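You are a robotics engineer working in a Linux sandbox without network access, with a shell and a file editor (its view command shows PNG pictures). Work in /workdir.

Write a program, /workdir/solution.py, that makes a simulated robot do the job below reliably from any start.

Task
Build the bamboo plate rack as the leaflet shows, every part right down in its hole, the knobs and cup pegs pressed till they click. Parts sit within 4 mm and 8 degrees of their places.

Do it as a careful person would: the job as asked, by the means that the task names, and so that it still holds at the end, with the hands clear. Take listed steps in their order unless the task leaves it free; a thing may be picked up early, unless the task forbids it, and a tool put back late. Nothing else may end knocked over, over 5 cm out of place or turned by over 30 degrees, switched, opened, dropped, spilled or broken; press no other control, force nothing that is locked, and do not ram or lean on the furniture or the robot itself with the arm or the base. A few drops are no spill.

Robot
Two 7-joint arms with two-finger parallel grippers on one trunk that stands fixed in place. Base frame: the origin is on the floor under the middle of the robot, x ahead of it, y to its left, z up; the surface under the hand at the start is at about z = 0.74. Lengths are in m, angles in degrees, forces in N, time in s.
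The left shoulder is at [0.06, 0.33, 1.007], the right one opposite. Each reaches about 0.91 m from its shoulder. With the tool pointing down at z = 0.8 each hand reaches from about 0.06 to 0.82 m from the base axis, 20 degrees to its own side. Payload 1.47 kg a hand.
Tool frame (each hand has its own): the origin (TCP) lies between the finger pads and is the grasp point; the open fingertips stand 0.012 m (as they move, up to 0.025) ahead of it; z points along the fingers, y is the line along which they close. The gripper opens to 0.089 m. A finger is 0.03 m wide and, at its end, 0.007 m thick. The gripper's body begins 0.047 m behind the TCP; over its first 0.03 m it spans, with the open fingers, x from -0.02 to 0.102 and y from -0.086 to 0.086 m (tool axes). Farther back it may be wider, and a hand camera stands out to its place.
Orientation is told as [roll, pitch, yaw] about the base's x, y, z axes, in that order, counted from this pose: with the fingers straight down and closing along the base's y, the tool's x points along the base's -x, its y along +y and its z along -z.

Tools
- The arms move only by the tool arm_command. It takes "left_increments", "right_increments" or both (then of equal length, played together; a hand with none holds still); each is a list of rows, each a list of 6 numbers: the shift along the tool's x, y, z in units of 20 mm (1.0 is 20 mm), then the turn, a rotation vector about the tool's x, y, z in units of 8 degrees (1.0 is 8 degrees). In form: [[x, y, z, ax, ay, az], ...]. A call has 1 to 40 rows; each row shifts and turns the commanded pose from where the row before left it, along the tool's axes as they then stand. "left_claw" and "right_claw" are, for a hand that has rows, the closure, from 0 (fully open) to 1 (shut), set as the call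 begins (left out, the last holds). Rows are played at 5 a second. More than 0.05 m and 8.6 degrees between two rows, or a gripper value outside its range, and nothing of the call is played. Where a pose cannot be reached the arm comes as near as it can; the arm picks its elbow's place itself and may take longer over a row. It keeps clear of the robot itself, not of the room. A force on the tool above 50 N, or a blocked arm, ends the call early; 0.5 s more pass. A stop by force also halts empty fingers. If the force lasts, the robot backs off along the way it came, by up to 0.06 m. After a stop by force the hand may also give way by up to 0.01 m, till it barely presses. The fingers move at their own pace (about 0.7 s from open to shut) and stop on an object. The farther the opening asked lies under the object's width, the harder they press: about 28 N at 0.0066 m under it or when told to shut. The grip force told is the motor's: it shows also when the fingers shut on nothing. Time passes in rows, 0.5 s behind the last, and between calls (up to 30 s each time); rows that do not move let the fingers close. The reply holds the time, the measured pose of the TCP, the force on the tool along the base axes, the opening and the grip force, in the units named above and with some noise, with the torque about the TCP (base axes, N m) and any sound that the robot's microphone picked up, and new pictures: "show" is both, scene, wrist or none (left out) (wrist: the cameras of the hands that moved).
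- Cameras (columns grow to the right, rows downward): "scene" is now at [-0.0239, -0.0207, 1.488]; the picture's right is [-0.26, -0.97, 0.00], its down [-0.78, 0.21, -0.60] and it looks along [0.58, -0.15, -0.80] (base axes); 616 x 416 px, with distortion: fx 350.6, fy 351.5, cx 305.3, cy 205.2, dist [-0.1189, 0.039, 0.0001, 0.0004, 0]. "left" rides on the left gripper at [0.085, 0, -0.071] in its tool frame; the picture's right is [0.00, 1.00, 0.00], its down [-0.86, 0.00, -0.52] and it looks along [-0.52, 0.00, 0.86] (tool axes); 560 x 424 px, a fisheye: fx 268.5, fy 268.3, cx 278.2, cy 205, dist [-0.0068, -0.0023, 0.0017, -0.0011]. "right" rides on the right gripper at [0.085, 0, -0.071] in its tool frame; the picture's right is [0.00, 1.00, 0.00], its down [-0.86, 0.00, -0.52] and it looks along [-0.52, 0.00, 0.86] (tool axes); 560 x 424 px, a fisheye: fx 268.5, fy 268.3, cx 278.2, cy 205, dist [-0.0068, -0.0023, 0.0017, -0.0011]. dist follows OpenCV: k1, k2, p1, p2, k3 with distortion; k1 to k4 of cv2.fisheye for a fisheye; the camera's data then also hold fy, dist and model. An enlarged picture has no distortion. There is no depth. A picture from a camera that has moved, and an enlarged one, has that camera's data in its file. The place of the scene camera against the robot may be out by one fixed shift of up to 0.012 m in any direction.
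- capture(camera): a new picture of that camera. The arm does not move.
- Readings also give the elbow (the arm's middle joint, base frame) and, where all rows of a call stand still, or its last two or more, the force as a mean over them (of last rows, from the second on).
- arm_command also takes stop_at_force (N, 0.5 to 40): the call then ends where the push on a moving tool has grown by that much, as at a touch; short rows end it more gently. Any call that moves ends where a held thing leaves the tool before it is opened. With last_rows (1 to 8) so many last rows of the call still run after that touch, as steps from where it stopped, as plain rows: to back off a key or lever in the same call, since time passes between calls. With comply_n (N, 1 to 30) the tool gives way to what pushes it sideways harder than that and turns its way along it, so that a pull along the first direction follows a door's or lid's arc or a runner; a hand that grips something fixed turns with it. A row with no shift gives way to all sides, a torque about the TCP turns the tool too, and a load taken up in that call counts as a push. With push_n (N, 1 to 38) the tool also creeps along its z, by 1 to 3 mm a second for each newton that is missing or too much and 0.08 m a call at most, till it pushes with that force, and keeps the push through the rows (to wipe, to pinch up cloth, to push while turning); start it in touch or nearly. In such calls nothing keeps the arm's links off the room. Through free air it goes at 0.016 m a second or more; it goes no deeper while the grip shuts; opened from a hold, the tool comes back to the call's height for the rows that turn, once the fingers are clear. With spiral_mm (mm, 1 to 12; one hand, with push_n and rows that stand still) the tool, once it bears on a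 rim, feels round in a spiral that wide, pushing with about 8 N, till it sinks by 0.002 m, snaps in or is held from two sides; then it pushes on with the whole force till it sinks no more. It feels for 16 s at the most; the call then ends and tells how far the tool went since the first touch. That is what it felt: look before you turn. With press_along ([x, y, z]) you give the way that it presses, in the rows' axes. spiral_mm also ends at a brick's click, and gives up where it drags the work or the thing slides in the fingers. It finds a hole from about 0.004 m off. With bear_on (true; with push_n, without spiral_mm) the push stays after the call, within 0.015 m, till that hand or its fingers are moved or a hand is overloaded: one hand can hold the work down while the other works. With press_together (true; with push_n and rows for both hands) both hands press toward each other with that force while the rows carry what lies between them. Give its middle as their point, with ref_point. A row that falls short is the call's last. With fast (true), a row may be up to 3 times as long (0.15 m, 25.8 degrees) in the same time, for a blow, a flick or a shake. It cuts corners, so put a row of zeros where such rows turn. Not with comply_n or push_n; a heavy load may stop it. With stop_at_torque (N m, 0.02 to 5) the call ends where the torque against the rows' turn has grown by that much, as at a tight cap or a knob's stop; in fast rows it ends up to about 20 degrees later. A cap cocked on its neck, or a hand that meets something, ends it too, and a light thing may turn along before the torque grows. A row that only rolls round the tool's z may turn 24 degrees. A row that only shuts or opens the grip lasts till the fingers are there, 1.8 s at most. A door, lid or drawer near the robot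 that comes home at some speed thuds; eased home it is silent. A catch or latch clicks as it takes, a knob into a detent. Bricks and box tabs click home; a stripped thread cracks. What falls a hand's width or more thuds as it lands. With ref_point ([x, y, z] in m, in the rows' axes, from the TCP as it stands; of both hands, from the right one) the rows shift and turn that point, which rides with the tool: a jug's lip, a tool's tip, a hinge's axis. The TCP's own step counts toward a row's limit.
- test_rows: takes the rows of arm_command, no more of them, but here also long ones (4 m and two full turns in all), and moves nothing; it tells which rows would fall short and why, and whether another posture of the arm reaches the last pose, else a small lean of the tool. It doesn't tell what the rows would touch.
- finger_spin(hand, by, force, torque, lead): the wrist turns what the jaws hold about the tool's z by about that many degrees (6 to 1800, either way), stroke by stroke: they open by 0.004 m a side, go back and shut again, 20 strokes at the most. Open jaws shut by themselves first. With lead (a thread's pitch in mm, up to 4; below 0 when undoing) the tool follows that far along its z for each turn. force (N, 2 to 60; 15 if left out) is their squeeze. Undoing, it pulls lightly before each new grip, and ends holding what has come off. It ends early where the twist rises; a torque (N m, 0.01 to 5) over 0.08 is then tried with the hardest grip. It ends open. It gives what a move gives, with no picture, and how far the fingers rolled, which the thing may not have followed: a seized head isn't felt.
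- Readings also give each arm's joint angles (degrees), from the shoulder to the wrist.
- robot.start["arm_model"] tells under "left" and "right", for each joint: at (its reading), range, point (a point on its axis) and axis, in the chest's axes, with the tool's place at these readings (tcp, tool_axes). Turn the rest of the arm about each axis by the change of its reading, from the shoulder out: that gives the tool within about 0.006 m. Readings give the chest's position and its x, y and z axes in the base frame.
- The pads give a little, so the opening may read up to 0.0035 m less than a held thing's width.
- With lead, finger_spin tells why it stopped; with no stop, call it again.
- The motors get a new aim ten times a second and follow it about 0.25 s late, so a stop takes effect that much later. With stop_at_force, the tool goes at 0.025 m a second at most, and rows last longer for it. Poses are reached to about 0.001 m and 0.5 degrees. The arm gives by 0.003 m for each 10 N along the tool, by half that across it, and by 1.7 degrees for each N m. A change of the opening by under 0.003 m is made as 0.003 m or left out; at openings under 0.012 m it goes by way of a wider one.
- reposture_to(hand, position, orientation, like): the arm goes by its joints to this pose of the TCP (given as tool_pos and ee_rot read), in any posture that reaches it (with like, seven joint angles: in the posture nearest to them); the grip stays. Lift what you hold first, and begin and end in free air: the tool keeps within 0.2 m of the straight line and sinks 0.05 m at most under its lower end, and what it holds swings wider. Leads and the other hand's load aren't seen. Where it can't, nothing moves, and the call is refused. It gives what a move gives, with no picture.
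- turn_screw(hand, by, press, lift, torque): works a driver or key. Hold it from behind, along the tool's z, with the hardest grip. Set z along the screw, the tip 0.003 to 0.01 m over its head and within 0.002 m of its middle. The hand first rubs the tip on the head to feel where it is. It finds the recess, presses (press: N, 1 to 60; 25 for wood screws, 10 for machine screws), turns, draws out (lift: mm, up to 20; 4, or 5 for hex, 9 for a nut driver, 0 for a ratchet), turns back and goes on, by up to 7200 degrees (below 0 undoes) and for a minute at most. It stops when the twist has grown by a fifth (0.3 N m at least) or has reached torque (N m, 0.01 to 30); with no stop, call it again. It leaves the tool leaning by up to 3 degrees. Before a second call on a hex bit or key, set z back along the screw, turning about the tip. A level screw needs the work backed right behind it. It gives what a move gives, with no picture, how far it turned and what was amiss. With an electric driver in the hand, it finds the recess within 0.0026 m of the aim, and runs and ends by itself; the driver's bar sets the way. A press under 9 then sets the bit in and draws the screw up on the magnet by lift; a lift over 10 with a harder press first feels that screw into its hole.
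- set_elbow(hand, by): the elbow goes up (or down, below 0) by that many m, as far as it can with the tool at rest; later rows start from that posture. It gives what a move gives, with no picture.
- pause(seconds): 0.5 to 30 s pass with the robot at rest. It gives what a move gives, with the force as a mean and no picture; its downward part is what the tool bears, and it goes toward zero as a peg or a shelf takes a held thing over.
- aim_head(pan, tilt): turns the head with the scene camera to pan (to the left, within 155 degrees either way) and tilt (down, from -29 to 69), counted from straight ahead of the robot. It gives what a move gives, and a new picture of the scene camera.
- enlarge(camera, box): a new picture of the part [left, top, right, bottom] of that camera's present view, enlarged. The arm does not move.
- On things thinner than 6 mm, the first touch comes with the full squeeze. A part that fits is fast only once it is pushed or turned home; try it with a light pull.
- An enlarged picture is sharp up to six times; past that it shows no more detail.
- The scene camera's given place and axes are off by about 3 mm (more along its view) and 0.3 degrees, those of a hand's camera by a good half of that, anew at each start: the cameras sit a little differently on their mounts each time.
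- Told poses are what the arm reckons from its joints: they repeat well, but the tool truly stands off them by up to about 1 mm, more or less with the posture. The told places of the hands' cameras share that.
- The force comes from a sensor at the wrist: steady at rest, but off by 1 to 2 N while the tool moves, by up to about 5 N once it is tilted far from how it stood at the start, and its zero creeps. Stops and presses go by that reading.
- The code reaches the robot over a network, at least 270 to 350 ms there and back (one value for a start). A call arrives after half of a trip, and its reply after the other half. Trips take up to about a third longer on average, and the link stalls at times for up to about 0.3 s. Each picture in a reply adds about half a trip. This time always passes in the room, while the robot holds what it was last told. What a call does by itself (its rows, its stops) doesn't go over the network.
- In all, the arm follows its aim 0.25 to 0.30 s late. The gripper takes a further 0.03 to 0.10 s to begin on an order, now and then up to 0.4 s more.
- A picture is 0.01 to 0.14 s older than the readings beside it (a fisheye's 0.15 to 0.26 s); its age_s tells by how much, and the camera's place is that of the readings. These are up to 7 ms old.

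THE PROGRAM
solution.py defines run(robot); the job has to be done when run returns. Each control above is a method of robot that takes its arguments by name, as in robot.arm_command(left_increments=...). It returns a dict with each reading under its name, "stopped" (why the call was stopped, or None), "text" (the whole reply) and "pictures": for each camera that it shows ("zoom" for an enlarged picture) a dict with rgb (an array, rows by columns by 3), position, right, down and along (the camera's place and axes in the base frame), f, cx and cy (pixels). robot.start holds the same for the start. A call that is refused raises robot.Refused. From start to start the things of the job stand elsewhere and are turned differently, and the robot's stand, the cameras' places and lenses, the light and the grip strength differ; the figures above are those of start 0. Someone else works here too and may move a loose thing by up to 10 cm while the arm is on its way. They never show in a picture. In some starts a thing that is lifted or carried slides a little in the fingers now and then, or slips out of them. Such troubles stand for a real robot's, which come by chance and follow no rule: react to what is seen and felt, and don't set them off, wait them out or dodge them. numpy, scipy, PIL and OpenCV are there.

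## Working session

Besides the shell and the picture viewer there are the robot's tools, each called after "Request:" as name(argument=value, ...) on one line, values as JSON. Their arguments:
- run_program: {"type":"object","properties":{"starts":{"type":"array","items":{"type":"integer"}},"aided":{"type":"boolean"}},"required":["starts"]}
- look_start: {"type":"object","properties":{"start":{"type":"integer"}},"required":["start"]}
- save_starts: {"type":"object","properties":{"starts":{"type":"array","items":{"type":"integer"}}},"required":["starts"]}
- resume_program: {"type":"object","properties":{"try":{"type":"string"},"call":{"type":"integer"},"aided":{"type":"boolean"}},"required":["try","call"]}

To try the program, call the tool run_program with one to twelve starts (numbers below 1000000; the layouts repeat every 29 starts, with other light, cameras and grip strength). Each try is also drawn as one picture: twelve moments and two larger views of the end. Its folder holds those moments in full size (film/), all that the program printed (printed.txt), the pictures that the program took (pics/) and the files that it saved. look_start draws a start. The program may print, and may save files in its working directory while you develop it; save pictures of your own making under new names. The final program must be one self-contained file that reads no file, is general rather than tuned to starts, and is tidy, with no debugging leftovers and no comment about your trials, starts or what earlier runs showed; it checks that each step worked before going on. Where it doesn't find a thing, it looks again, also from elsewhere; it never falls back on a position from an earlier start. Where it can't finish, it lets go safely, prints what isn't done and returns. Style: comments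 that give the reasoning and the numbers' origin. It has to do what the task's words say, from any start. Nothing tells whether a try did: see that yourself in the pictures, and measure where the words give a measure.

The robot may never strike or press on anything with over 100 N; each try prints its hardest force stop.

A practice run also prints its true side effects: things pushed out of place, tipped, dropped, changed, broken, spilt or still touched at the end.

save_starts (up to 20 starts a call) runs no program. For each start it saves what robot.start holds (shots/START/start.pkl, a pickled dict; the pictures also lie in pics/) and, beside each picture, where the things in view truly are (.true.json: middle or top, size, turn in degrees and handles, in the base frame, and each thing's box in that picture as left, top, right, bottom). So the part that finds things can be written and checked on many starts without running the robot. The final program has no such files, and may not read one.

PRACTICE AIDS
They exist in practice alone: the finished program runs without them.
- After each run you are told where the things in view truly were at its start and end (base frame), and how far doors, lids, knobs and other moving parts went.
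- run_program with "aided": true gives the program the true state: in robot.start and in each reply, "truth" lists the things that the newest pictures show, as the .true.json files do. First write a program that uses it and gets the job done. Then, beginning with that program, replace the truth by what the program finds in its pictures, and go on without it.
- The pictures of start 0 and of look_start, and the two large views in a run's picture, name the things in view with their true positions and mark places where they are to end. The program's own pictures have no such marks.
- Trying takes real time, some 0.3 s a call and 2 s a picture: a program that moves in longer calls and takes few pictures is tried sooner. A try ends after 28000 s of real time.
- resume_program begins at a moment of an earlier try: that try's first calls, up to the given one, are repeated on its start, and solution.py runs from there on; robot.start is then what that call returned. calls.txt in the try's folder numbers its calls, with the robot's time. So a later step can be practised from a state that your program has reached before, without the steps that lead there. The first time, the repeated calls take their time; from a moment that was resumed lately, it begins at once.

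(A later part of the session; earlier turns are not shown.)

```bash
cd /workdir; wc -l src/*.py; cat src/c_hand.py
```

```text
  272 src/a_geometry.py
  411 src/b_vision.py
  299 src/c_hand.py
  849 src/d_job.py
 1831 total


# ----------------------------------------------------------------------------
# The hands
# ----------------------------------------------------------------------------

WIDE_OPEN = 88.7 * MM
STILL = [0.0] * 6


class Trouble(Exception):
    """A step went wrong; `thing`, if given, has to be looked for again."""

    def __init__(self, text, thing=None):
        super().__init__(text)
        self.thing = thing


def tool(x=0.0, y=0.0, z=0.0, yaw=0.0, tilt=0.0, roll=0.0):
    """A tool pose. With all angles 0 the fingers point down and the camera is on the
    robot's side of them; tilt points the fingers away from the camera."""
    return pose(x, y, z, yaw, -tilt, roll) @ np.diag([-1.0, 1, -1, 1])


def fingertip(opening):
    """How far the fingertips stand ahead of the TCP: they swing on links, from 12 mm when
    wide open to 24.5 mm when nearly shut."""
    return 24.5 * MM - 12.5 * MM * ((opening - 8 * MM) / (WIDE_OPEN - 8 * MM)) ** 2


def hand_boxes(opening):
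    """The hand as boxes (low and high corner) in the tool frame, measured in side views."""
    half, tip = opening / 2 / MM, fingertip(opening) / MM
    finger = [((-16, half, tip - 14), (16, half + 8, tip)),
              ((-16, half, tip - 36), (16, half + 14, tip - 14)),
              ((-16, half + 3, -20), (16, half + 14, tip - 36)),        # set back behind the pad
              ((-14, half + 3, -42), (14, half + 32, -18)),             # knuckle
              ((-14, half + 3, -80), (14, min(half + 52, 90), -38))]    # links
    mirrored = [((a[0], -b[1], a[2]), (b[0], -a[1], b[2])) for a, b in finger]
    body = [((-24, -53, -65), (31, 53, -47)), ((-38, -53, -160), (38, 53, -65)),
            ((72, -15, -103), (112, 15, -66)),                          # camera
            ((-58, -15, -135), (90, 15, -85)),                          # its strut, and a block behind
            ((-60, -60, -300), (60, 60, -160))]                         # wrist
    return np.array(finger + mirrored + body) * MM


def box_gaps(boxes, points):
    """Distance of each point from the nearest box."""
    outside = np.maximum(np.maximum(boxes[:, 0] - points[:, None], points[:, None] - boxes[:, 1]), 0)
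    return np.sqrt((outside ** 2).sum(axis=2).min(axis=1))


def clearance(T, opening, balls, load=None):
    """The least gap, up to 30 mm, between the balls and a hand at T with the balls `load` in it."""
    local = apply(inv(T), balls[:, :3])
    near = (np.abs(local - [0.025, 0, -0.135]) < balls[:, 3:] + [0.12, 0.12, 0.195]).all(axis=1)
    gap = np.min(box_gaps(hand_boxes(opening), local[near]) - balls[near, 3], initial=30 * MM)
    if load is not None:
        bounds = np.array([[load[:, :3].min(axis=0), load[:, :3].max(axis=0)]])
        near = box_gaps(bounds, local) < balls[:, 3] + load[:, 3].max() + 30 * MM
        gap = min(gap, gap_between(np.c_[local, balls[:, 3]][near], load))
    return gap


def lowest(T, opening):
    """Height of the lowest corner of a hand at T."""
    return T[2, 3] + (hand_boxes(opening) * T[2, :3]).min(axis=1).sum(axis=1).min()


class Arm:
    """The arm's joints, from the model that the robot gives.

    Left to itself the arm lets its elbow wander with every long turn of the hand, till a joint
    meets its stop. So long ways go by the joints, between postures with the elbow straight up.
    """

    def __init__(self, model, chest):
        self.at, self.range = np.array(model["at"]) * DEG, np.array(model["range"]) * DEG
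        self.points, self.axes = np.array(model["point"]) + chest, unit(np.array(model["axis"]))
        self.crosses = np.array([np.cross(np.eye(3), axis) for axis in self.axes])
        self.tool = np.eye(4)
        self.tool[:3] = np.array([*model["tool_axes"], np.add(model["tcp"], chest)]).T
        self.shoulder = self.points[0]
        self.base = chain([*self.shoulder[:2], TABLE], self.shoulder, 0.09)     # the column under it, as balls

    def forward(self, joints):
        """The tool's pose, and a point on each joint's axis and that axis."""
        T, points, axes = np.eye(4), [], []
        for point, axis, cross, angle in zip(self.points, self.axes, self.crosses, joints - self.at):
            points.append(apply(T, point))
            axes.append(T[:3, :3] @ axis)
            link = np.eye(4)
            link[:3, :3] += np.sin(angle) * cross + (1 - np.cos(angle)) * cross @ cross
            link[:3, 3] = point - link[:3, :3] @ point
            T = T @ link
        return T @ self.tool, np.array(points), np.array(axes)

    def posture(self, T, near=None):
        """Joint angles for the pose T, or None: those reached from the posture `near`, or else those
        with the third joint, which swings the elbow aside, at 0."""
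        free = (np.arange(7) != 2) | (near is not None)
        if near is None:
            near = np.array([0, 0, 0, 100, 0, 80, 0]) * DEG
            offset = T[:3, 3] - 0.25 * T[:3, 2] - self.shoulder
            near[0] = np.arctan2(offset[1], offset[0]) * self.axes[0, 2]
            start, _, axes = self.forward(near)
            near[6] = yaw_of(T @ inv(start)) * axes[6, 2]
        joints = near.copy()
        for _ in range(15):
            now, points, axes = self.forward(joints)
            error = np.r_[T[:3, 3] - now[:3, 3], untwist(T @ inv(now))[3:]]
            if np.abs(error).max() < 0.3 * MM:
                joints[6] = (joints[6] + np.pi) % (2 * np.pi) - np.pi
                apart = np.linalg.norm(points[5] - self.shoulder * [1, -1, 1]) > 0.35     # from the other arm
                return joints if apart and self.slack(joints) > 0 and self.stretch(joints) < 0.644 else None
            jacobian = np.c_[np.cross(axes, now[:3, 3] - points), axes].T[:, free]
            step = np.linalg.solve(jacobian.T @ jacobian + 1e-5 * np.eye(free.sum()), jacobian.T @ error)
            joints[free] += step / max(np.abs(step).max() / 0.5, 1)
        return None

    def slack(self, joints):
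        """The least angle that a joint has left to its stop."""
        return np.minimum(joints - self.range[:, 0], self.range[:, 1] - joints).min()

    def stretch(self, joints):
        """From shoulder to wrist; with the arm straight it is 0.65 m."""
        return np.linalg.norm(self.forward(joints)[1][5] - self.shoulder)

    def sweep(self, start, goal):
        """Tool poses, about 15 mm apart, as the joints go evenly from one posture to another."""
        count = int(np.abs((goal - start) * [0.7, 0.7, 0.4, 0.5, 0.3, 0.3, 0.11]).sum() / (20 * MM)) + 2
        return [self.forward(joints)[0] for joints in np.linspace(start, goal, count)]


class Hand:
    """One arm with its gripper and camera.

    The robot takes steps from the pose it was last told, so that pose is tracked in `aim`.
    """

    def __init__(self, robot, side):
        self.robot, self.side, self.reply = robot, side, robot.start
        self.sign = 1 if side == "left" else -1
        self.arm = Arm(robot.start["arm_model"][side], robot.start["chest position"])
        self.aim = self.now
        self.lens = {k: v for k, v in robot.start["pictures"][side].items() if k != "rgb"}
        self.mount = inv(self.now) @ View(robot.start["pictures"][side]).told
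        self.correction = np.eye(4)       # of the camera's told pose; see Job.calibrate
        self.claw = 0.0
        self.clicked = False              # whether a click was heard since this was last cleared
        self.load = None                  # the part that is held,
        self.held = None                  # its pose in the tool frame,
        self.source = None                # its pose over the place that it was taken from,
        self.width = None                 # and its width between the pads

    @property
    def now(self):
        roll, pitch, yaw = np.array(self.reply[self.side + "_ee_rot"]) * DEG
        return tool(*self.reply[self.side + "_tool_pos"], yaw, -pitch, roll)

    @property
    def joints(self):
        return np.array(self.reply[self.side + "_joint angles"]) * DEG

    @property
    def opening(self):
        return self.reply[self.side + "_width"]

    def holds(self):
        """The opening may read up to 3.5 mm under a held thing's width."""
        return -4.5 * MM < self.opening - self.width < 3.5 * MM

    def note(self, reply):
        self.reply = reply
        self.clicked |= "snap" in reply["text"]
        if self.load is not None and not self.holds():
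            part, self.load, self.aim = self.load, None, self.now
            part.come_loose(self.now @ self.held)
            raise Trouble(f"the {part.name} has slipped out of the fingers", part)

    def rows(self, goals, step):
        """The robot's rows (units of 20 mm and 8 degrees) straight from `aim` through the goals."""
        poses = [self.aim]
        for goal in goals:
            start = poses[-1]
            way = untwist(inv(start) @ goal)
            count = max(np.linalg.norm(way[:3]) / step, np.linalg.norm(way[3:]) / (5 * DEG), 1e-3)
            poses += [start @ twist(share * way) for share in span(0, 1, 1 / count)[1:]]
        return [(untwist(inv(a) @ b) / np.repeat([20 * MM, 8 * DEG], 3)).tolist() for a, b in zip(poses, poses[1:])]

    def play(self, rows, **options):
        options.update({self.side + "_increments": rows, self.side + "_claw": self.claw})
        self.note(self.robot.arm_command(**options))
        if "out of reach" in self.reply["text"]:
            self.aim = self.now
            raise Trouble(f"the {self.side} arm can't reach its goal")
        return self.reply["stopped"]

    def arrive(self, goal):
        """Checks the end of a move. The arm lands within about 1 mm, but after a hard press its
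        aim may be up to 6 mm off the one that is tracked here."""
        miss = untwist(inv(goal) @ self.now)
        self.aim = goal
        if self.reply["stopped"] or np.linalg.norm(miss[:3]) > 12 * MM or np.linalg.norm(miss[3:]) > 4 * DEG:
            self.aim = self.now
            raise Trouble(f"the {self.side} hand fell short of its goal ({self.reply['stopped']})")

    def move(self, *goals, step=30 * MM, settle=0):
        """Straight through free air. Two rows to settle bring the arm to rest for a picture."""
        rows = self.rows(goals, step) + [STILL] * settle
        any(self.play(rows[k:k + 40]) for k in range(0, len(rows), 40))
        self.arrive(goals[-1])

    def land(self, goal):
        """Straight to rest at goal, in free air, where the reading shows what the aim truly is."""
        self.move(goal, settle=2)
        if np.linalg.norm((self.now - goal)[:3, 3]) > 1.5 * MM:
            self.aim = self.now
            self.move(goal, settle=2)

    def swing(self, goal, joints):
        """To goal by the joints."""
        angles = Rotation.from_matrix((goal @ inv(tool()))[:3, :3]).as_euler("xyz", degrees=True)
        try:
            self.note(self.robot.reposture_to(hand=self.side, position=goal[:3, 3].tolist(),
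                                              orientation=angles.tolist(), like=(joints / DEG).tolist()))
        except self.robot.Refused:        # then the same way in two halves, or a short way by rows
            if np.abs(joints - self.joints).max() > 40 * DEG:
                half = (joints + self.joints) / 2
                self.swing(self.arm.forward(half)[0], half)
                self.swing(goal, joints)
            else:
                self.move(*self.arm.sweep(self.joints, joints)[1:-1], goal)
        self.arrive(goal)

    def raise_elbow(self):
        """Brings the elbow back up where rows have let it wander aside."""
        if abs(self.joints[2]) > 25 * DEG:
            self.note(self.robot.set_elbow(hand=self.side, by=0.3))

    def feel(self, goal, force, step=2 * MM):
        """Straight toward goal till the push has grown by `force`; tells whether it did.

        The arm stops 0.25 s late and gives 0.3 mm a newton: at 2 mm a row that adds 8 N.
        """
        start, rows = self.aim, self.rows([goal], step)
        touched = any(self.play(rows[k:k + 40], stop_at_force=force) for k in range(0, len(rows), 40))
        self.aim = goal
        if touched:                       # the aim then stays on the line, level with the tool
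            along = unit(goal[:3, 3] - start[:3, 3])
            self.aim = moved(goal, *along * ((self.now[:3, 3] - goal[:3, 3]) @ along))
        return touched

    def spiral(self, width):
        """From a touch on a rim, feels round for the hole and sinks into it."""
        self.play([STILL] * 2, push_n=9, spiral_mm=width / MM, press_along=(-self.aim[2, :3]).tolist())
        self.aim = self.now
        if not self.reply["stopped"]:     # it still pushes; a stop by force makes it ease off
            self.feel(moved(self.aim, z=-20 * MM), 2)

    def press(self, line, force, done):
        """Pushes straight down from a touch till `done()` or till the push reaches `force`.

        The arm yields by 0.7 mm a newton, and a third as much outward, which would tip a post
        over. So it presses by small steps, and each brings the tool back over the pose `line`.
        """
        inward = unit(self.arm.shoulder[:2] - line[:2, 3])
        idle = self.reply[self.side + "_force"][2]
        for _ in range(20):
            if done() or self.reply[self.side + "_force"][2] - idle > force:
                break
            drift = untwist(inv(moved(line, z=self.now[2, 3] - line[2, 3])) @ self.now)
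            goal = moved(self.aim @ twist(-0.7 * drift), *inward * 0.8 * MM, -2.5 * MM)
            if self.play(self.rows([goal], 5 * MM) + [STILL] * 2):
                self.aim = self.now
                break
            self.aim = goal
        self.move(moved(line, z=self.now[2, 3] - line[2, 3]), step=5 * MM, settle=1)

    def set_opening(self, opening):
        """Takes effect with the next move."""
        self.claw = float(np.clip(1 - opening / WIDE_OPEN, 0, 1))

    def grip(self, opening):
        self.set_opening(opening)
        self.play([STILL] * 3)

    def look(self):
        return View(self.robot.capture(camera=self.side)["pictures"][self.side], self.correction)

    def zoom(self, points):
        """An enlarged picture that takes in the points, as far as the camera sees them."""
        pixels = to_pixels(self.lens, apply(inv(self.now @ self.mount @ self.correction), points))
        size = np.array([560, 424])
        low, high = np.clip(pixels.min(axis=0), 0, size), np.clip(pixels.max(axis=0), 0, size)
        half = int(np.clip((high - low).max() / 2 + 8, 45, 150))
        u, v = np.clip((low + high) / 2, half, size - half).astype(int).tolist()
        reply = self.robot.enlarge(camera=self.side, box=[u - half, v - half, u + half, v + half])
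        return View(reply["pictures"]["zoom"], self.correction)
```

```bash
cd /workdir; sed -n 1,520p src/d_job.py
```

```text
# ----------------------------------------------------------------------------
# The parts, and how each is taken
# ----------------------------------------------------------------------------

# pose: the tool in the part's frame; width: between the pads; cost: how much it is disliked
Grip = namedtuple("Grip", "pose width cost", defaults=[0])


def upright_grips(lowest_corner, width, tilts, yaw=0):
    """Grips from above that keep the pads' lowest corner that many mm over the part's foot."""
    tip = fingertip(width * MM)
    return [Grip(tool(z=lowest_corner * MM + tip * np.cos(t) + 16 * MM * abs(np.sin(t)), yaw=yaw * DEG, tilt=t),
                 width * MM) for t in np.array(tilts) * DEG]


def lying_grips(places, width, depths, yaw=0, tilts=(0, 20, 35, -20, -35), leans=(90,), turns=(0,), cost=0):
    """Grips from above of a part that is turned about its z and then laid over by those angles.

    The pads reach one of the `depths` below one of the `places` on the part; all in mm. The first
    of each is the best.
    """
    grips = []
    for place, depth, lean, turn, half_turn in product(places, depths, leans, turns, (0, 180)):
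        lying = pose(pitch=lean * DEG) @ pose(yaw=turn * DEG) @ pose(*np.negative(place) * MM)
        dislike = cost + (place != places[0]) + (depth != depths[0]) + (lean != leans[0])
        grips += [Grip(inv(lying) @ grip.pose, grip.width, dislike)
                  for grip in upright_grips(-depth, width, tilts, yaw + half_turn)]
    return grips


class Kind:
    """What is known of a kind of part; sizes in mm.

    turns: the turns about its z that leave it alike.  depth: how far it goes into its seat.
    hover: height of its foot over the seat's rim for the last look.  catch: how far over its
    seat it stands once it is safely in its hole.  clicks: whether it has to be pressed home.
    outline: what is fitted in pictures.  spread: the opening with which the fingertips push on it.
    """

    def __init__(self, name, shape, grips, turns, depth, hover, catch, clicks=False, outline=None, spread=0):
        self.name, self.shape, self.outline, self.grips = name, shape, outline or shape, grips
        self.turns, self.clicks = [pose(yaw=a * DEG) for a in turns], clicks
        self.depth, self.hover, self.catch, self.spread = depth * MM, hover * MM, catch * MM, spread * MM
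        # Tool poses for a push on its top; tilted fingers push with their lowest edge.
        yaw = yaw_of(grips[0].pose @ inv(tool()))
        self.pushes = [tool(yaw=yaw, tilt=t * DEG) @ pose(x=-15 * MM * np.sign(t), z=-fingertip(self.spread) - MM)
                       for t in (0, 8, 15, 22)]


ANY_TURN, HALF_TURNS = range(0, 360, 15), (0, 180)
TILTS = (0, 8, 15, 22, 30)   # a tilt adds reach, and keeps the wrist off the leaflet
POSTS = Kind("post", POST, upright_grips(74, 18, TILTS), ANY_TURN, 18, 20, 9)
# The rail is taken by its middle, or beside that if something is in the way there.
RAIL_GRIPS = [Grip(pose(y=y * MM) @ grip.pose, grip.width, 3 * bool(y))
              for grip in upright_grips(3, 26, (0, 8, 15, -8), yaw=90) for y in (0, 40, -40)]
RAILS = Kind("cup rail", RAIL, RAIL_GRIPS, HALF_TURNS, 24, 12, 12, outline=Holes(RAIL.post_holes + RAIL.peg_holes))
# Knobs and pegs slide in as far as their snap, 2 mm and 5 mm over the seat.
KNOBS = Kind("knob", KNOB, upright_grips(2.5, 24, TILTS), ANY_TURN, 8, 25, 4.5, clicks=True)
PEGS = Kind("cup peg", PEG, upright_grips(20, 14, TILTS), ANY_TURN, 11, 18, 8, clicks=True)
# A hoop's round bar lies 9 mm behind the fingertips. The hand is rolled about the bar, or its
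# camera would see the hoop edge-on.
HOOPS = Kind("hoop", HOOP, [Grip(tool(z=HOOP.bar, tilt=t * DEG, roll=r * DEG) @ pose(z=-15 * MM), 8 * MM)
                            for r in (-20, -12, 12, 20) for t in (0, 10, -10)], HALF_TURNS, 16, 15, 8)
# In a tight corner the pot is pinched by its wall, 16 mm deep; the flat pads stay 11 mm apart there.
WALL_GRIPS = [Grip(tool(0, y * MM, 77 * MM, tilt=t * DEG) @ pose(z=-16 * MM), 11 * MM, 2)
              for y in (19.5, -19.5) for t in (0, 12, 22)]
POTS = Kind("pot", POT, upright_grips(55, 50, (0, 10, 20)) + WALL_GRIPS, ANY_TURN, 16, 25, 8, spread=42)


def rolls(grip_pose):
    """Poses of the tool, 5 degrees apart, as it rolls round a hoop's bar to 20 degrees short of upright."""
    bar, roll = pose(z=HOOP.bar), np.arctan2(grip_pose[1, 2], -grip_pose[2, 2])
    return [bar @ pose(roll=angle - roll) @ inv(bar) @ grip_pose
            for angle in span(roll, np.sign(roll) * 20 * DEG, 5 * DEG)]


# For a part that has fallen over: its grips, and the lean at which it is set down again. From
# there a knob and the rail drop onto their bases, and the hand needn't turn so far.
RIGHTING = {
    POSTS: (lying_grips([(0, 0, z) for z in (75, 95, 45, 20)], 18, (7, 3)), 0),
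    RAILS: (lying_grips([(0, y, 8) for y in (0, 60, -60)], 16, (-3, -7), 90, [0])
            + lying_grips([(0, y, 8) for y in (0, 60, -60)], 16, (-3, -7), 90, [0], (70, 110), cost=np.inf), 45),
    KNOBS: (lying_grips([(0, 0, 11)], 24, (10, 4)), 30),
    PEGS: (lying_grips([(0, 0, z) for z in (40, 55, 25)], 14, (5, 2.5)), 0),
    HOOPS: (lying_grips([(x, 0, 89) for x in (0, 15, -15)], 8, [2], 90, [0], (90, 70, 50), [90])
            + lying_grips([(x, 0, 89) for x in (0, 20, -20)], 8, [2], 90, [0], (110, 130, 150), [90], np.inf)
            + lying_grips([(x, 0, z) for x in (40, -40) for z in (50, 20)], 8, [2], 0, (0, 20, -20), [90],
                          (90, 65, 115), np.inf), 0),
    POTS: (lying_grips([(0, 0, 45)], 50, (16, 8)), 0)}


class Thing:
    """Something on the bench. It may sit on another thing, and then moves with that.

    finder(views, region) gives its (score, pose); a score under `sure` calls for another look.
    """

    def __init__(self, name, balls, finder=None, sure=0.0):
        self.name, self.balls, self.finder, self.sure = name, balls, finder, sure
        self.parent = self.local = self.kind = None
        self.astray = False               # whether it was put in badly or has fallen

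    @property
    def pose(self):
        return self.local if self.parent is None else self.parent.pose @ self.local

    @pose.setter
    def pose(self, T):
        self.local = T if self.parent is None else inv(self.parent.pose) @ T


class Part(Thing):
    def __init__(self, kind, finder=None, sure=0.0):
        super().__init__(kind.name, kind.shape.balls, finder, sure)
        self.kind = kind
        self.sunk = 0.0                   # how deep it stands in a hole
        self.seat = None                  # the seat that it was put in
        self.misses = []                  # poses of the tool at which a grip of it failed

    @property
    def lies(self):
        return lean_of(self.pose) > 35 * DEG

    def come_loose(self, T, sunk=0.0):
        self.stand_in(None, T, sunk)
        self.seat, self.astray = None, True

    def stand_in(self, parent, local, sunk):
        self.parent, self.local, self.sunk = parent, local, sunk
        return self


def level(T, z):
    return pose(T[0, 3], T[1, 3], z, yaw_of(T))


# ----------------------------------------------------------------------------
# The bench: where things are, and how the hands get about between them
# ----------------------------------------------------------------------------

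BENCH = ((0.2, 0.85), (-0.7, 0.55))       # the part of the bench that the arms reach
LOOKOUT = 1.08                            # height of the TCP for wide looks: over the leaflet
# Each hand's wide looks (x, y), for the first search and for a second from elsewhere.
LOOKOUTS = {"left": [[(0.38, 0.36), (0.42, 0.1)], [(0.46, 0.26), (0.34, 0.04)]],
            "right": [[(0.36, -0.46), (0.42, -0.22)], [(0.46, -0.38), (0.34, -0.08)]]}


class Bench:
    def __init__(self, robot):
        self.left, self.right = self.hands = Hand(robot, "left"), Hand(robot, "right")
        # Each `sure` lies midway between the thing's score and that of anything else on the bench.
        self.frame = Thing("frame", FRAME_BALLS, find_frame, 0.55)
        self.leaflet = Thing("leaflet", np.vstack([LEAFLET_BALLS, WALL_BALLS]), self.find_leaflet, 0.3)
        self.rail = Part(RAILS, find_rail, 0.6)
        self.things = []
        self.ground = None                # lines round all that stood on the bench at first

    def find_leaflet(self, views, _):
        """It stands close behind the frame."""
        return find_leaflet(views, self.frame.pose[:2, 3:] + [[0.09, 0.3], [-0.25, 0.15]])

    def add_knob(self, views):
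        def finder(views, region):
            return find_knob(views, region, [t.pose for t in self.things if t.kind is KNOBS and t is not knob])

        knob = Part(KNOBS, finder, 0.33)
        self.add(knob, views)

    def add_stand(self, name, balls, items, sure, views):
        def finder(views, region):
            return find_stand(views, region, [(p.kind.shape, p.local) for p in parts if p.parent is stand])

        stand = Thing(name, balls, finder, sure)
        parts = [Part(kind).stand_in(stand, spot, STAND_TOP - spot[2, 3]) for kind, spot in items]
        self.add(stand, views)
        self.things += parts

    def add(self, thing, views):
        score, thing.pose = thing.finder(views, BENCH)
        if score < thing.sure:
            self.find_again(thing, near=False)
        self.things.append(thing)

    def survey(self):
        for hand in self.hands:
            hand.swing(self.rest(hand), hand.arm.posture(self.rest(hand)))
        left, right = [self.wide_views(hand, LOOKOUTS[hand.side][0]) for hand in self.hands]
        for thing in (self.frame, self.leaflet, self.rail):
            self.add(thing, left[1:] + right[1:])
        self.add_stand("hoop stand", HOOP_STAND_BALLS, [(HOOPS, s) for s in HOOP_SPOTS], 0.3, left)
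        self.add_stand("peg stand", PEG_STAND_BALLS,
                       [(POSTS, s) for s in POST_SPOTS] + [(PEGS, s) for s in PEG_SPOTS], 0.4, right)
        self.add_knob(left + right)
        self.add_knob(left + right)
        self.add(Part(POTS, find_pot, 0.5), left + right)
        points = [apply(thing.pose, thing.balls[:, :3]) for thing in self.things if thing is not self.leaflet]
        self.ground = ConvexHull(np.vstack(points)[:, :2]).equations

    def find_again(self, thing, near=True):
        """Looks within 13 cm of the thing's place (it may be moved by 10), then over the whole
        bench from elsewhere, and last from close by at the likeliest place."""
        for closely in [True] * near + [False, True]:
            if closely:
                spot = thing.pose[:2, 3]
                hand, middle = self.lookout(spot)
                aside = 0.06 * unit(middle - hand.arm.shoulder[:2])[::-1] * [1, -1]
                views, region = self.wide_views(hand, [middle + aside, middle - aside]), spot[:, None] + [-0.13, 0.13]
            else:
                views, region = [v for h in self.hands for v in self.wide_views(h, LOOKOUTS[h.side][1])], BENCH
            score, thing.pose = thing.finder(views, region)
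            if score >= thing.sure:
                return
        raise Trouble(f"the {thing.name} can't be found")

    def find_fallen(self, part):
        """Looks from three sides at where a part fell, and else at the likeliest place on the
        bench. It may lie anyhow: its colour gives some poses, and its edges decide among them."""
        kind, spot = part.kind, part.pose @ pose(z=part.kind.shape.height / 2)
        for attempt in range(4):
            (hand, middle), views = self.lookout(spot[:2, 3]), []
            for wind in (30, 120, 210):
                self.travel(hand, self.facing(hand, *middle, 1.02, wind * DEG), WIDE_OPEN)
                views.append(hand.zoom(ring(*spot[:2, 3], FRAME_TOP, 0.2, 8)))
                views[-1].hidden = self.hider(hand, part)
            fit = self.fit_fallen(part, views, spot[:2, 3:] + [-0.15, 0.15])
            if fit.support > 0.65:        # true finds have 0.7 to 1, chance likenesses up to 0.6
                part.come_loose(fit.pose)
                before, spot = spot, fit.pose @ pose(z=kind.shape.height / 2)
                if np.linalg.norm((spot - before)[:2, 3]) < 0.09:      # else not all three saw it well
                    return
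            else:
                views = [v for h in self.hands for v in self.wide_views(h, LOOKOUTS[h.side][attempt % 2])]
                self.mark_strays(part, views)
                spot = find_stray(views, kind.shape, BENCH, 1)[0][1]
        raise Trouble(f"the fallen {part.name} can't be found")

    def mark_strays(self, part, views):
        """Marks what has the part's colour and isn't a known thing; returns those things' balls."""
        colour = part.kind.shape.look
        known = [placed_balls(t.pose, t.balls) for t in self.things
                 if t is self.leaflet or t.kind and t.kind.shape.look == colour and t is not part]
        known = np.vstack(known + [placed_balls(self.frame.pose, FRAME_WOOD)] * (colour == "wood"))
        for view in views:
            mark_strays(view, colour, known)
        return known

    def fit_fallen(self, part, views, region):
        shape, known = part.kind.shape, self.mark_strays(part, views)

        def free(T):                      # else it is a known thing that looks like the part
            return gap_between(placed_balls(T, part.balls), known) > -6 * MM and stray_share(views, shape, T) > 0.06

        guesses = sorted((T for _, T in find_stray(views, shape, region, 12)[:30]), key=lambda T: not free(T))[:14]
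        guesses += [tip_stray(views, shape, T) for T in guesses[:6]]
        reach = 12 * MM if shape is RAIL else 4 * MM
        fits = [Fit(views, shape, T, [3 * MM] * 3 + [4 * DEG] * 3, {0: reach, 1: reach, 2: 6 * MM},
                    pose(*apply(T, [0, 0, shape.height / 2]))) for T in guesses]
        best = max(fits, key=lambda fit: (free(fit.pose), fit.support + sum(map(fit.contrast, views))))
        best.support *= free(best.pose)
        if shape is RAIL:
            flipped = best.pose @ pose(z=RAIL.height, pitch=np.pi)
            best.pose = max(best.pose, flipped, key=lambda T: rail_top_seen(views, T))
        if lean_of(best.pose) < 6 * DEG and abs(best.pose[2, 3] - TABLE) < 5 * MM:
            best.pose = level(best.pose, TABLE)
        elif isinstance(shape, Turned):   # turn its x downward
            best.pose = best.pose @ pose(yaw=np.arctan2(-best.pose[2, 1], -best.pose[2, 0]))
        return best

    def lookout(self, spot):
        """The nearer hand, and a place for it near the spot, well within reach and before the leaflet."""
        hand = min(self.hands, key=lambda h: np.linalg.norm(spot - h.arm.shoulder[:2]))
        away = spot - hand.arm.shoulder[:2]
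        middle = hand.arm.shoulder[:2] + unit(away) * np.clip(np.linalg.norm(away) - 0.04, 0.3, 0.52)
        limit = self.leaflet.pose[0, 3] - 0.08 if self.leaflet in self.things else 0.43
        return hand, np.minimum(middle, [limit, 1])

    def wide_views(self, hand, spots):
        views = []
        for x, y in spots:
            self.travel(hand, self.facing(hand, x, y, LOOKOUT), None if hand.load else WIDE_OPEN)
            views.append(hand.look())
        return views

    def calibrate(self, hand):
        """A camera sits up to 3 mm off its told place, and the holes have 0.5 mm of play. So the
        frame's holes are seen from three sides, and one pose of the frame and one correction
        of the camera are fitted to all three pictures."""
        holes, matches = Holes(frame_holes()), []
        away = self.frame.pose[:2, 3] - hand.arm.shoulder[:2]
        spot = hand.arm.shoulder[:2] + unit(away) * min(np.linalg.norm(away) - 0.04, 0.6)
        for wind, z in ((30, 0.97), (120, 0.97), (210, 1.0)):
            self.travel(hand, self.facing(hand, *spot, z, wind * DEG), WIDE_OPEN)
            view = hand.zoom(apply(self.frame.pose, holes.points))
            view.hidden = self.hider(hand, self.frame)
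            fit = Fit([view], holes, self.frame.pose, (5 * MM, 5 * MM, 3 * MM, 0.5 * DEG, 0.5 * DEG, 3 * DEG),
                      {0: 12 * MM, 1: 12 * MM, 5: 3 * DEG})
            found = level(fit.pose, FRAME_TOP)
            if fit.support < 0.6 or (matches and np.linalg.norm((found - self.frame.pose)[:2, 3]) > 8 * MM):
                raise Trouble("the frame isn't where it was", self.frame)
            matches += fit.matches
            self.frame.pose = found

        def errors(x):
            frame, residuals = self.frame.pose @ pose(x[0], x[1], 0, x[2]), []
            for (view, points, pixels, across), slip in zip(matches, x[9:].reshape(-1, 6)):
                seen = view.project(apply(frame, points), view.told @ twist(x[3:9]) @ twist(slip))
                residuals.append(((seen - pixels) * across).sum(axis=1) / 0.6)
            # The mount errs by about 2 mm and 0.2 degrees, the arm by 0.3 mm from pose to pose.
            prior = [2 * MM] * 3 + [0.2 * DEG] * 3 + ([0.3 * MM] * 3 + [0.04 * DEG] * 3) * len(matches)
            return np.concatenate(residuals + [x[3:] / prior])

        x = least_squares(errors, np.zeros(9 + 6 * len(matches)), x_scale=MM).x
        hand.correction = twist(x[3:9])
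        self.frame.pose = self.frame.pose @ pose(x[0], x[1], 0, x[2])

    def obstacles(self, *skip):
        skip += tuple(hand.load for hand in self.hands)
        return np.vstack([hand.arm.base for hand in self.hands] + [placed_balls(t.pose, t.balls) for t in self.things if t not in skip])

    def hider(self, hand, *skip, floor=0.0):
        """What the hand's camera can't see: behind the fingers, behind other things, under `floor`."""
        balls, to_tool = self.obstacles(*skip), inv(hand.now)
        if hand.load is not None and hand.load not in skip:
            balls = np.vstack([balls, placed_balls(hand.now @ hand.held, hand.load.balls)])
        boxes = hand_boxes(hand.opening - 2 * MM)[:11]    # narrower: an outline along the pads tells nothing

        def hidden(eye, points):
            ends = np.vstack([points, eye])
            near = balls[box_gaps(np.array([[ends.min(axis=0), ends.max(axis=0)]]), balls[:, :3]) < balls[:, 3]]
            rays, centres = unit(points - eye), near[:, :3] - eye
            ahead = np.minimum(rays @ centres.T, np.linalg.norm(points - eye, axis=1)[:, None])
            behind_ball = ((centres ** 2).sum(axis=1) + ahead * (ahead - 2 * rays @ centres.T) < near[:, 3] ** 2)
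            start = apply(to_tool, eye)
            share = (boxes - start) / (apply(to_tool, points) - start + 1e-9)[:, None, None]
            enter, leave = share.min(axis=2).max(axis=2), share.max(axis=2).min(axis=2)
            return behind_ball.any(axis=1) | ((enter < leave) & (enter < 1)).any(axis=1) | (points[:, 2] < floor)

        return hidden

    def facing(self, hand, x, y, z, wind=30 * DEG):
        """Fingers down, the camera toward the shoulder but `wind` short of the last joint's stop."""
        return tool(x, y, z, np.arctan2(y - hand.arm.shoulder[1], x - hand.arm.shoulder[0]) + hand.sign * wind)

    def rest(self, hand):
        return self.facing(hand, 0.36, 0.44 * hand.sign, LOOKOUT)

    def route(self, hand, goal, opening):
        """The lowest clear way up, across and down, drawn back from the leaflet if need be, as a
        list of (pose, joints) from the top of the way up to the top of the way down; or None."""
        balls, arm = self.obstacles(), hand.arm
        load = None if hand.load is None else placed_balls(hand.held, hand.load.balls[::2])

        def room(T):                      # a swing may also dip toward the bench
            low = min(lowest(T, opening), np.inf if load is None else bottom(T, load))
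            return min(clearance(T, opening, balls, load), low - TABLE)

        # The arm model is good to 6 mm in the middle of a swing and exact at its ends.
        best_gap, best = 0.5 * MM, None
        for height in span(min(hand.aim[2, 3], goal[2, 3]), 1.16, 20 * MM):
            a, b = [moved(T, z=max(height - T[2, 3], 0)) for T in (hand.aim, goal)]
            first, last = arm.posture(a, hand.joints), arm.posture(b)
            if first is None or last is None:
                continue
            end_gap = min(room(a), room(b))
            for back in (0, 0.06, 0.12):
                if end_gap <= best_gap:
                    break
                stops = [(a, first), (b, last)]
                if back:
                    via = moved(arm.forward((first + last) / 2)[0], x=-back)
                    stops.insert(1, (via, arm.posture(via)))
                    if stops[1][1] is None:
                        continue
                way = [T for (_, p), (_, q) in zip(stops, stops[1:]) for T in arm.sweep(p, q)]
                gap = min(room(T) - min(k, len(way) - 1 - k, 4) * (1.5 * MM + back / 200) for k, T in enumerate(way))
                if gap > best_gap:
                    best_gap, best = gap, stops
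                if gap >= 15 * MM:
                    return stops
        return best

    def travel(self, hand, goal, opening=None):
        """To a pose in free air, with the other hand at rest; empty fingers are set to `opening`
        on the way down."""
        other = self.left if hand is self.right else self.right
        if np.linalg.norm((other.aim - self.rest(other))[:3, 3]) > 0.02:
            self.go(other, self.rest(other))
        self.go(hand, goal, opening)

    def go(self, hand, goal, opening=None):
        turn = np.linalg.norm(untwist(goal @ inv(hand.aim))[3:])
        if np.linalg.norm((goal - hand.aim)[:2, 3]) > 15 * MM or turn > 10 * DEG:
            hand.raise_elbow()
            stops = self.route(hand, goal, max(hand.opening, opening or 0))
            if stops is None:
                raise Trouble(f"the {hand.side} hand has no clear way")
            if stops[0][0][2, 3] > hand.aim[2, 3] + MM:
                hand.move(stops[0][0])
            for stop in stops[1:]:
                hand.swing(*stop)
        if opening is not None:
            hand.set_opening(opening)
        hand.land(goal)


def strain(hand, T, rise, opening, balls):
    """How awkward it is for the hand to come down by `rise` to T; inf if it can't.

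    It counts gaps under 15 mm, an arm near its full stretch, joints within 25 degrees of their
    stops, the tool's lean, and a little for winding up the wrist.
    """
    if lowest(T, opening) < TABLE + 1.5 * MM:
        return np.inf
    gap = np.inf
    for z in (0, 20, 45, 70, 95, 120):    # all the way up, or a leaning hand would lift the rail
        gap = min(gap, clearance(moved(T, z=z * MM), opening, balls))
        if gap < MM:
            return np.inf
    low = hand.arm.posture(T)
    high = None if low is None else hand.arm.posture(moved(T, z=rise + 20 * MM), low)
    if high is None or abs(high[6] - low[6]) > np.pi:
        return np.inf
    slack = min(hand.arm.slack(low), hand.arm.slack(high))
    if slack < 6 * DEG:
        return np.inf
    return (4 * max(1 - gap / (15 * MM), 0) ** 2 + max((hand.arm.stretch(high) - 0.61) / 0.025, 0) ** 2
            + 2 * max(1 - slack / (25 * DEG), 0) ** 2 + (lean_of(T @ inv(tool())) / (30 * DEG)) ** 2
            + 0.2 * (1 - abs(low[6]) / np.pi) ** 2)


def rise_over(part, T, opening):
    """How far over the pose T the hand waits, so that the fingertips clear the part by 12 mm."""
    top = placed_balls(part.pose, part.balls)[:, 2:].sum(axis=1).max()
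    return max(top + 12 * MM - lowest(T, opening), 30 * MM)


# ----------------------------------------------------------------------------
# The job
# ----------------------------------------------------------------------------

# kind: of the part; parent: what it goes on; local: its pose there
Seat = namedtuple("Seat", "kind parent local")
Plan = namedtuple("Plan", "cost hand part grip turn opening")


class Job(Bench):
    def seats(self):
        """In the leaflet's order. The hoops go from right to left, so that the left hand never
        reaches over one."""
        return ([Seat(POSTS, self.frame, pose(*s, -POSTS.depth)) for s in POST_SEATS]
                + [Seat(RAILS, self.frame, pose(POST_SEATS[0][0], 0, POST_SHOULDER - POSTS.depth))]
                + [Seat(KNOBS, self.rail, pose(*h[:3])) for h in RAIL.post_holes]
                + [Seat(PEGS, self.rail, pose(h[0], h[1], h[2] - PEGS.depth)) for h in RAIL.peg_holes]
                + [Seat(HOOPS, self.frame, pose(*s, -HOOPS.depth)) for s in HOOP_SEATS[::-1]]
                + [Seat(POTS, self.frame, pose(*POT_SEAT, -POTS.depth))])

    def persist(self, action, *arguments):
        """Tries an action up to five times, each time after seeing to what went wrong."""
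        for remaining in reversed(range(5)):
            try:
                return action(*arguments)
            except Trouble as trouble:
                if not remaining:
                    raise
                print(f"Trying again: {trouble}.")
                thing = trouble.thing
                if thing is not None and thing.astray:
                    self.find_fallen(thing)
                elif thing is not None:
                    self.find_again(thing.parent or thing)

    def fill(self, seat):
        """Goes on from wherever an earlier attempt at this seat ended."""
        part = next((t for t in self.things if t.kind and t.seat is seat), None)
        if part is None:
            for _ in range(3):
                fallen = next((t for t in self.things if t.astray and t.lies), None)
                if fallen is not None:
                    self.stand_up(fallen, seat)
            hand = next((h for h in self.hands if h.load), None) or self.take(self.choose(seat))
            part = hand.load
            felt_home = self.put(hand, seat)
            if self.stands(hand, part) and felt_home:
                return
        self.push_home(part)

    # ---- taking a part ----

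    def seat_strains(self, hand, seat, part, grip):
        """The strain of putting the part in, for each of its turns."""
        kind, T, balls = seat.kind, seat.parent.pose @ seat.local, self.obstacles(part, seat.parent)
        return [strain(hand, T @ turn @ grip.pose, kind.depth + kind.hover, grip.width + 10 * MM, balls)
                for turn in kind.turns]

    def round_about(self, part):
        """The obstacles, with the frame's wood exact: a part may lie hard by it, or between its bars."""
        return np.vstack([self.obstacles(part, self.frame), placed_balls(self.frame.pose, FRAME_WOOD)])

    def way_out(self, part):
        """The lift that frees a part, slanted if it has fallen under the rail or a hoop; or None."""
        lift = np.array([0, 0, part.sunk + 15 * MM])
        if not part.astray or part.sunk:
            return lift
        own, balls = placed_balls(part.pose, part.balls), self.round_about(part)
        least = min(gap_between(own, balls), 0) - MM
        for length, slope, way in product(span(0, 0.1, 0.02), (1, 0.4, 0), ring(0, 0, 0, -1, 24)):
            shift = np.r_[lift + length * (way + [0, 0, slope]), 0]
            if headroom(own + shift, self.obstacles(part, self.frame)) > 4 * MM and all(
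                    gap_between(own + some, balls) > least for some in span(0 * shift, shift, 5 * MM)):
                return shift[:3]
        return None

    def takes(self, part, grips):
        """Plans for each way that a hand can take the part."""
        balls, lift = self.round_about(part), self.way_out(part)
        if lift is None:
            return
        for hand, grip, turn in product(self.hands, grips, part.kind.turns):
```

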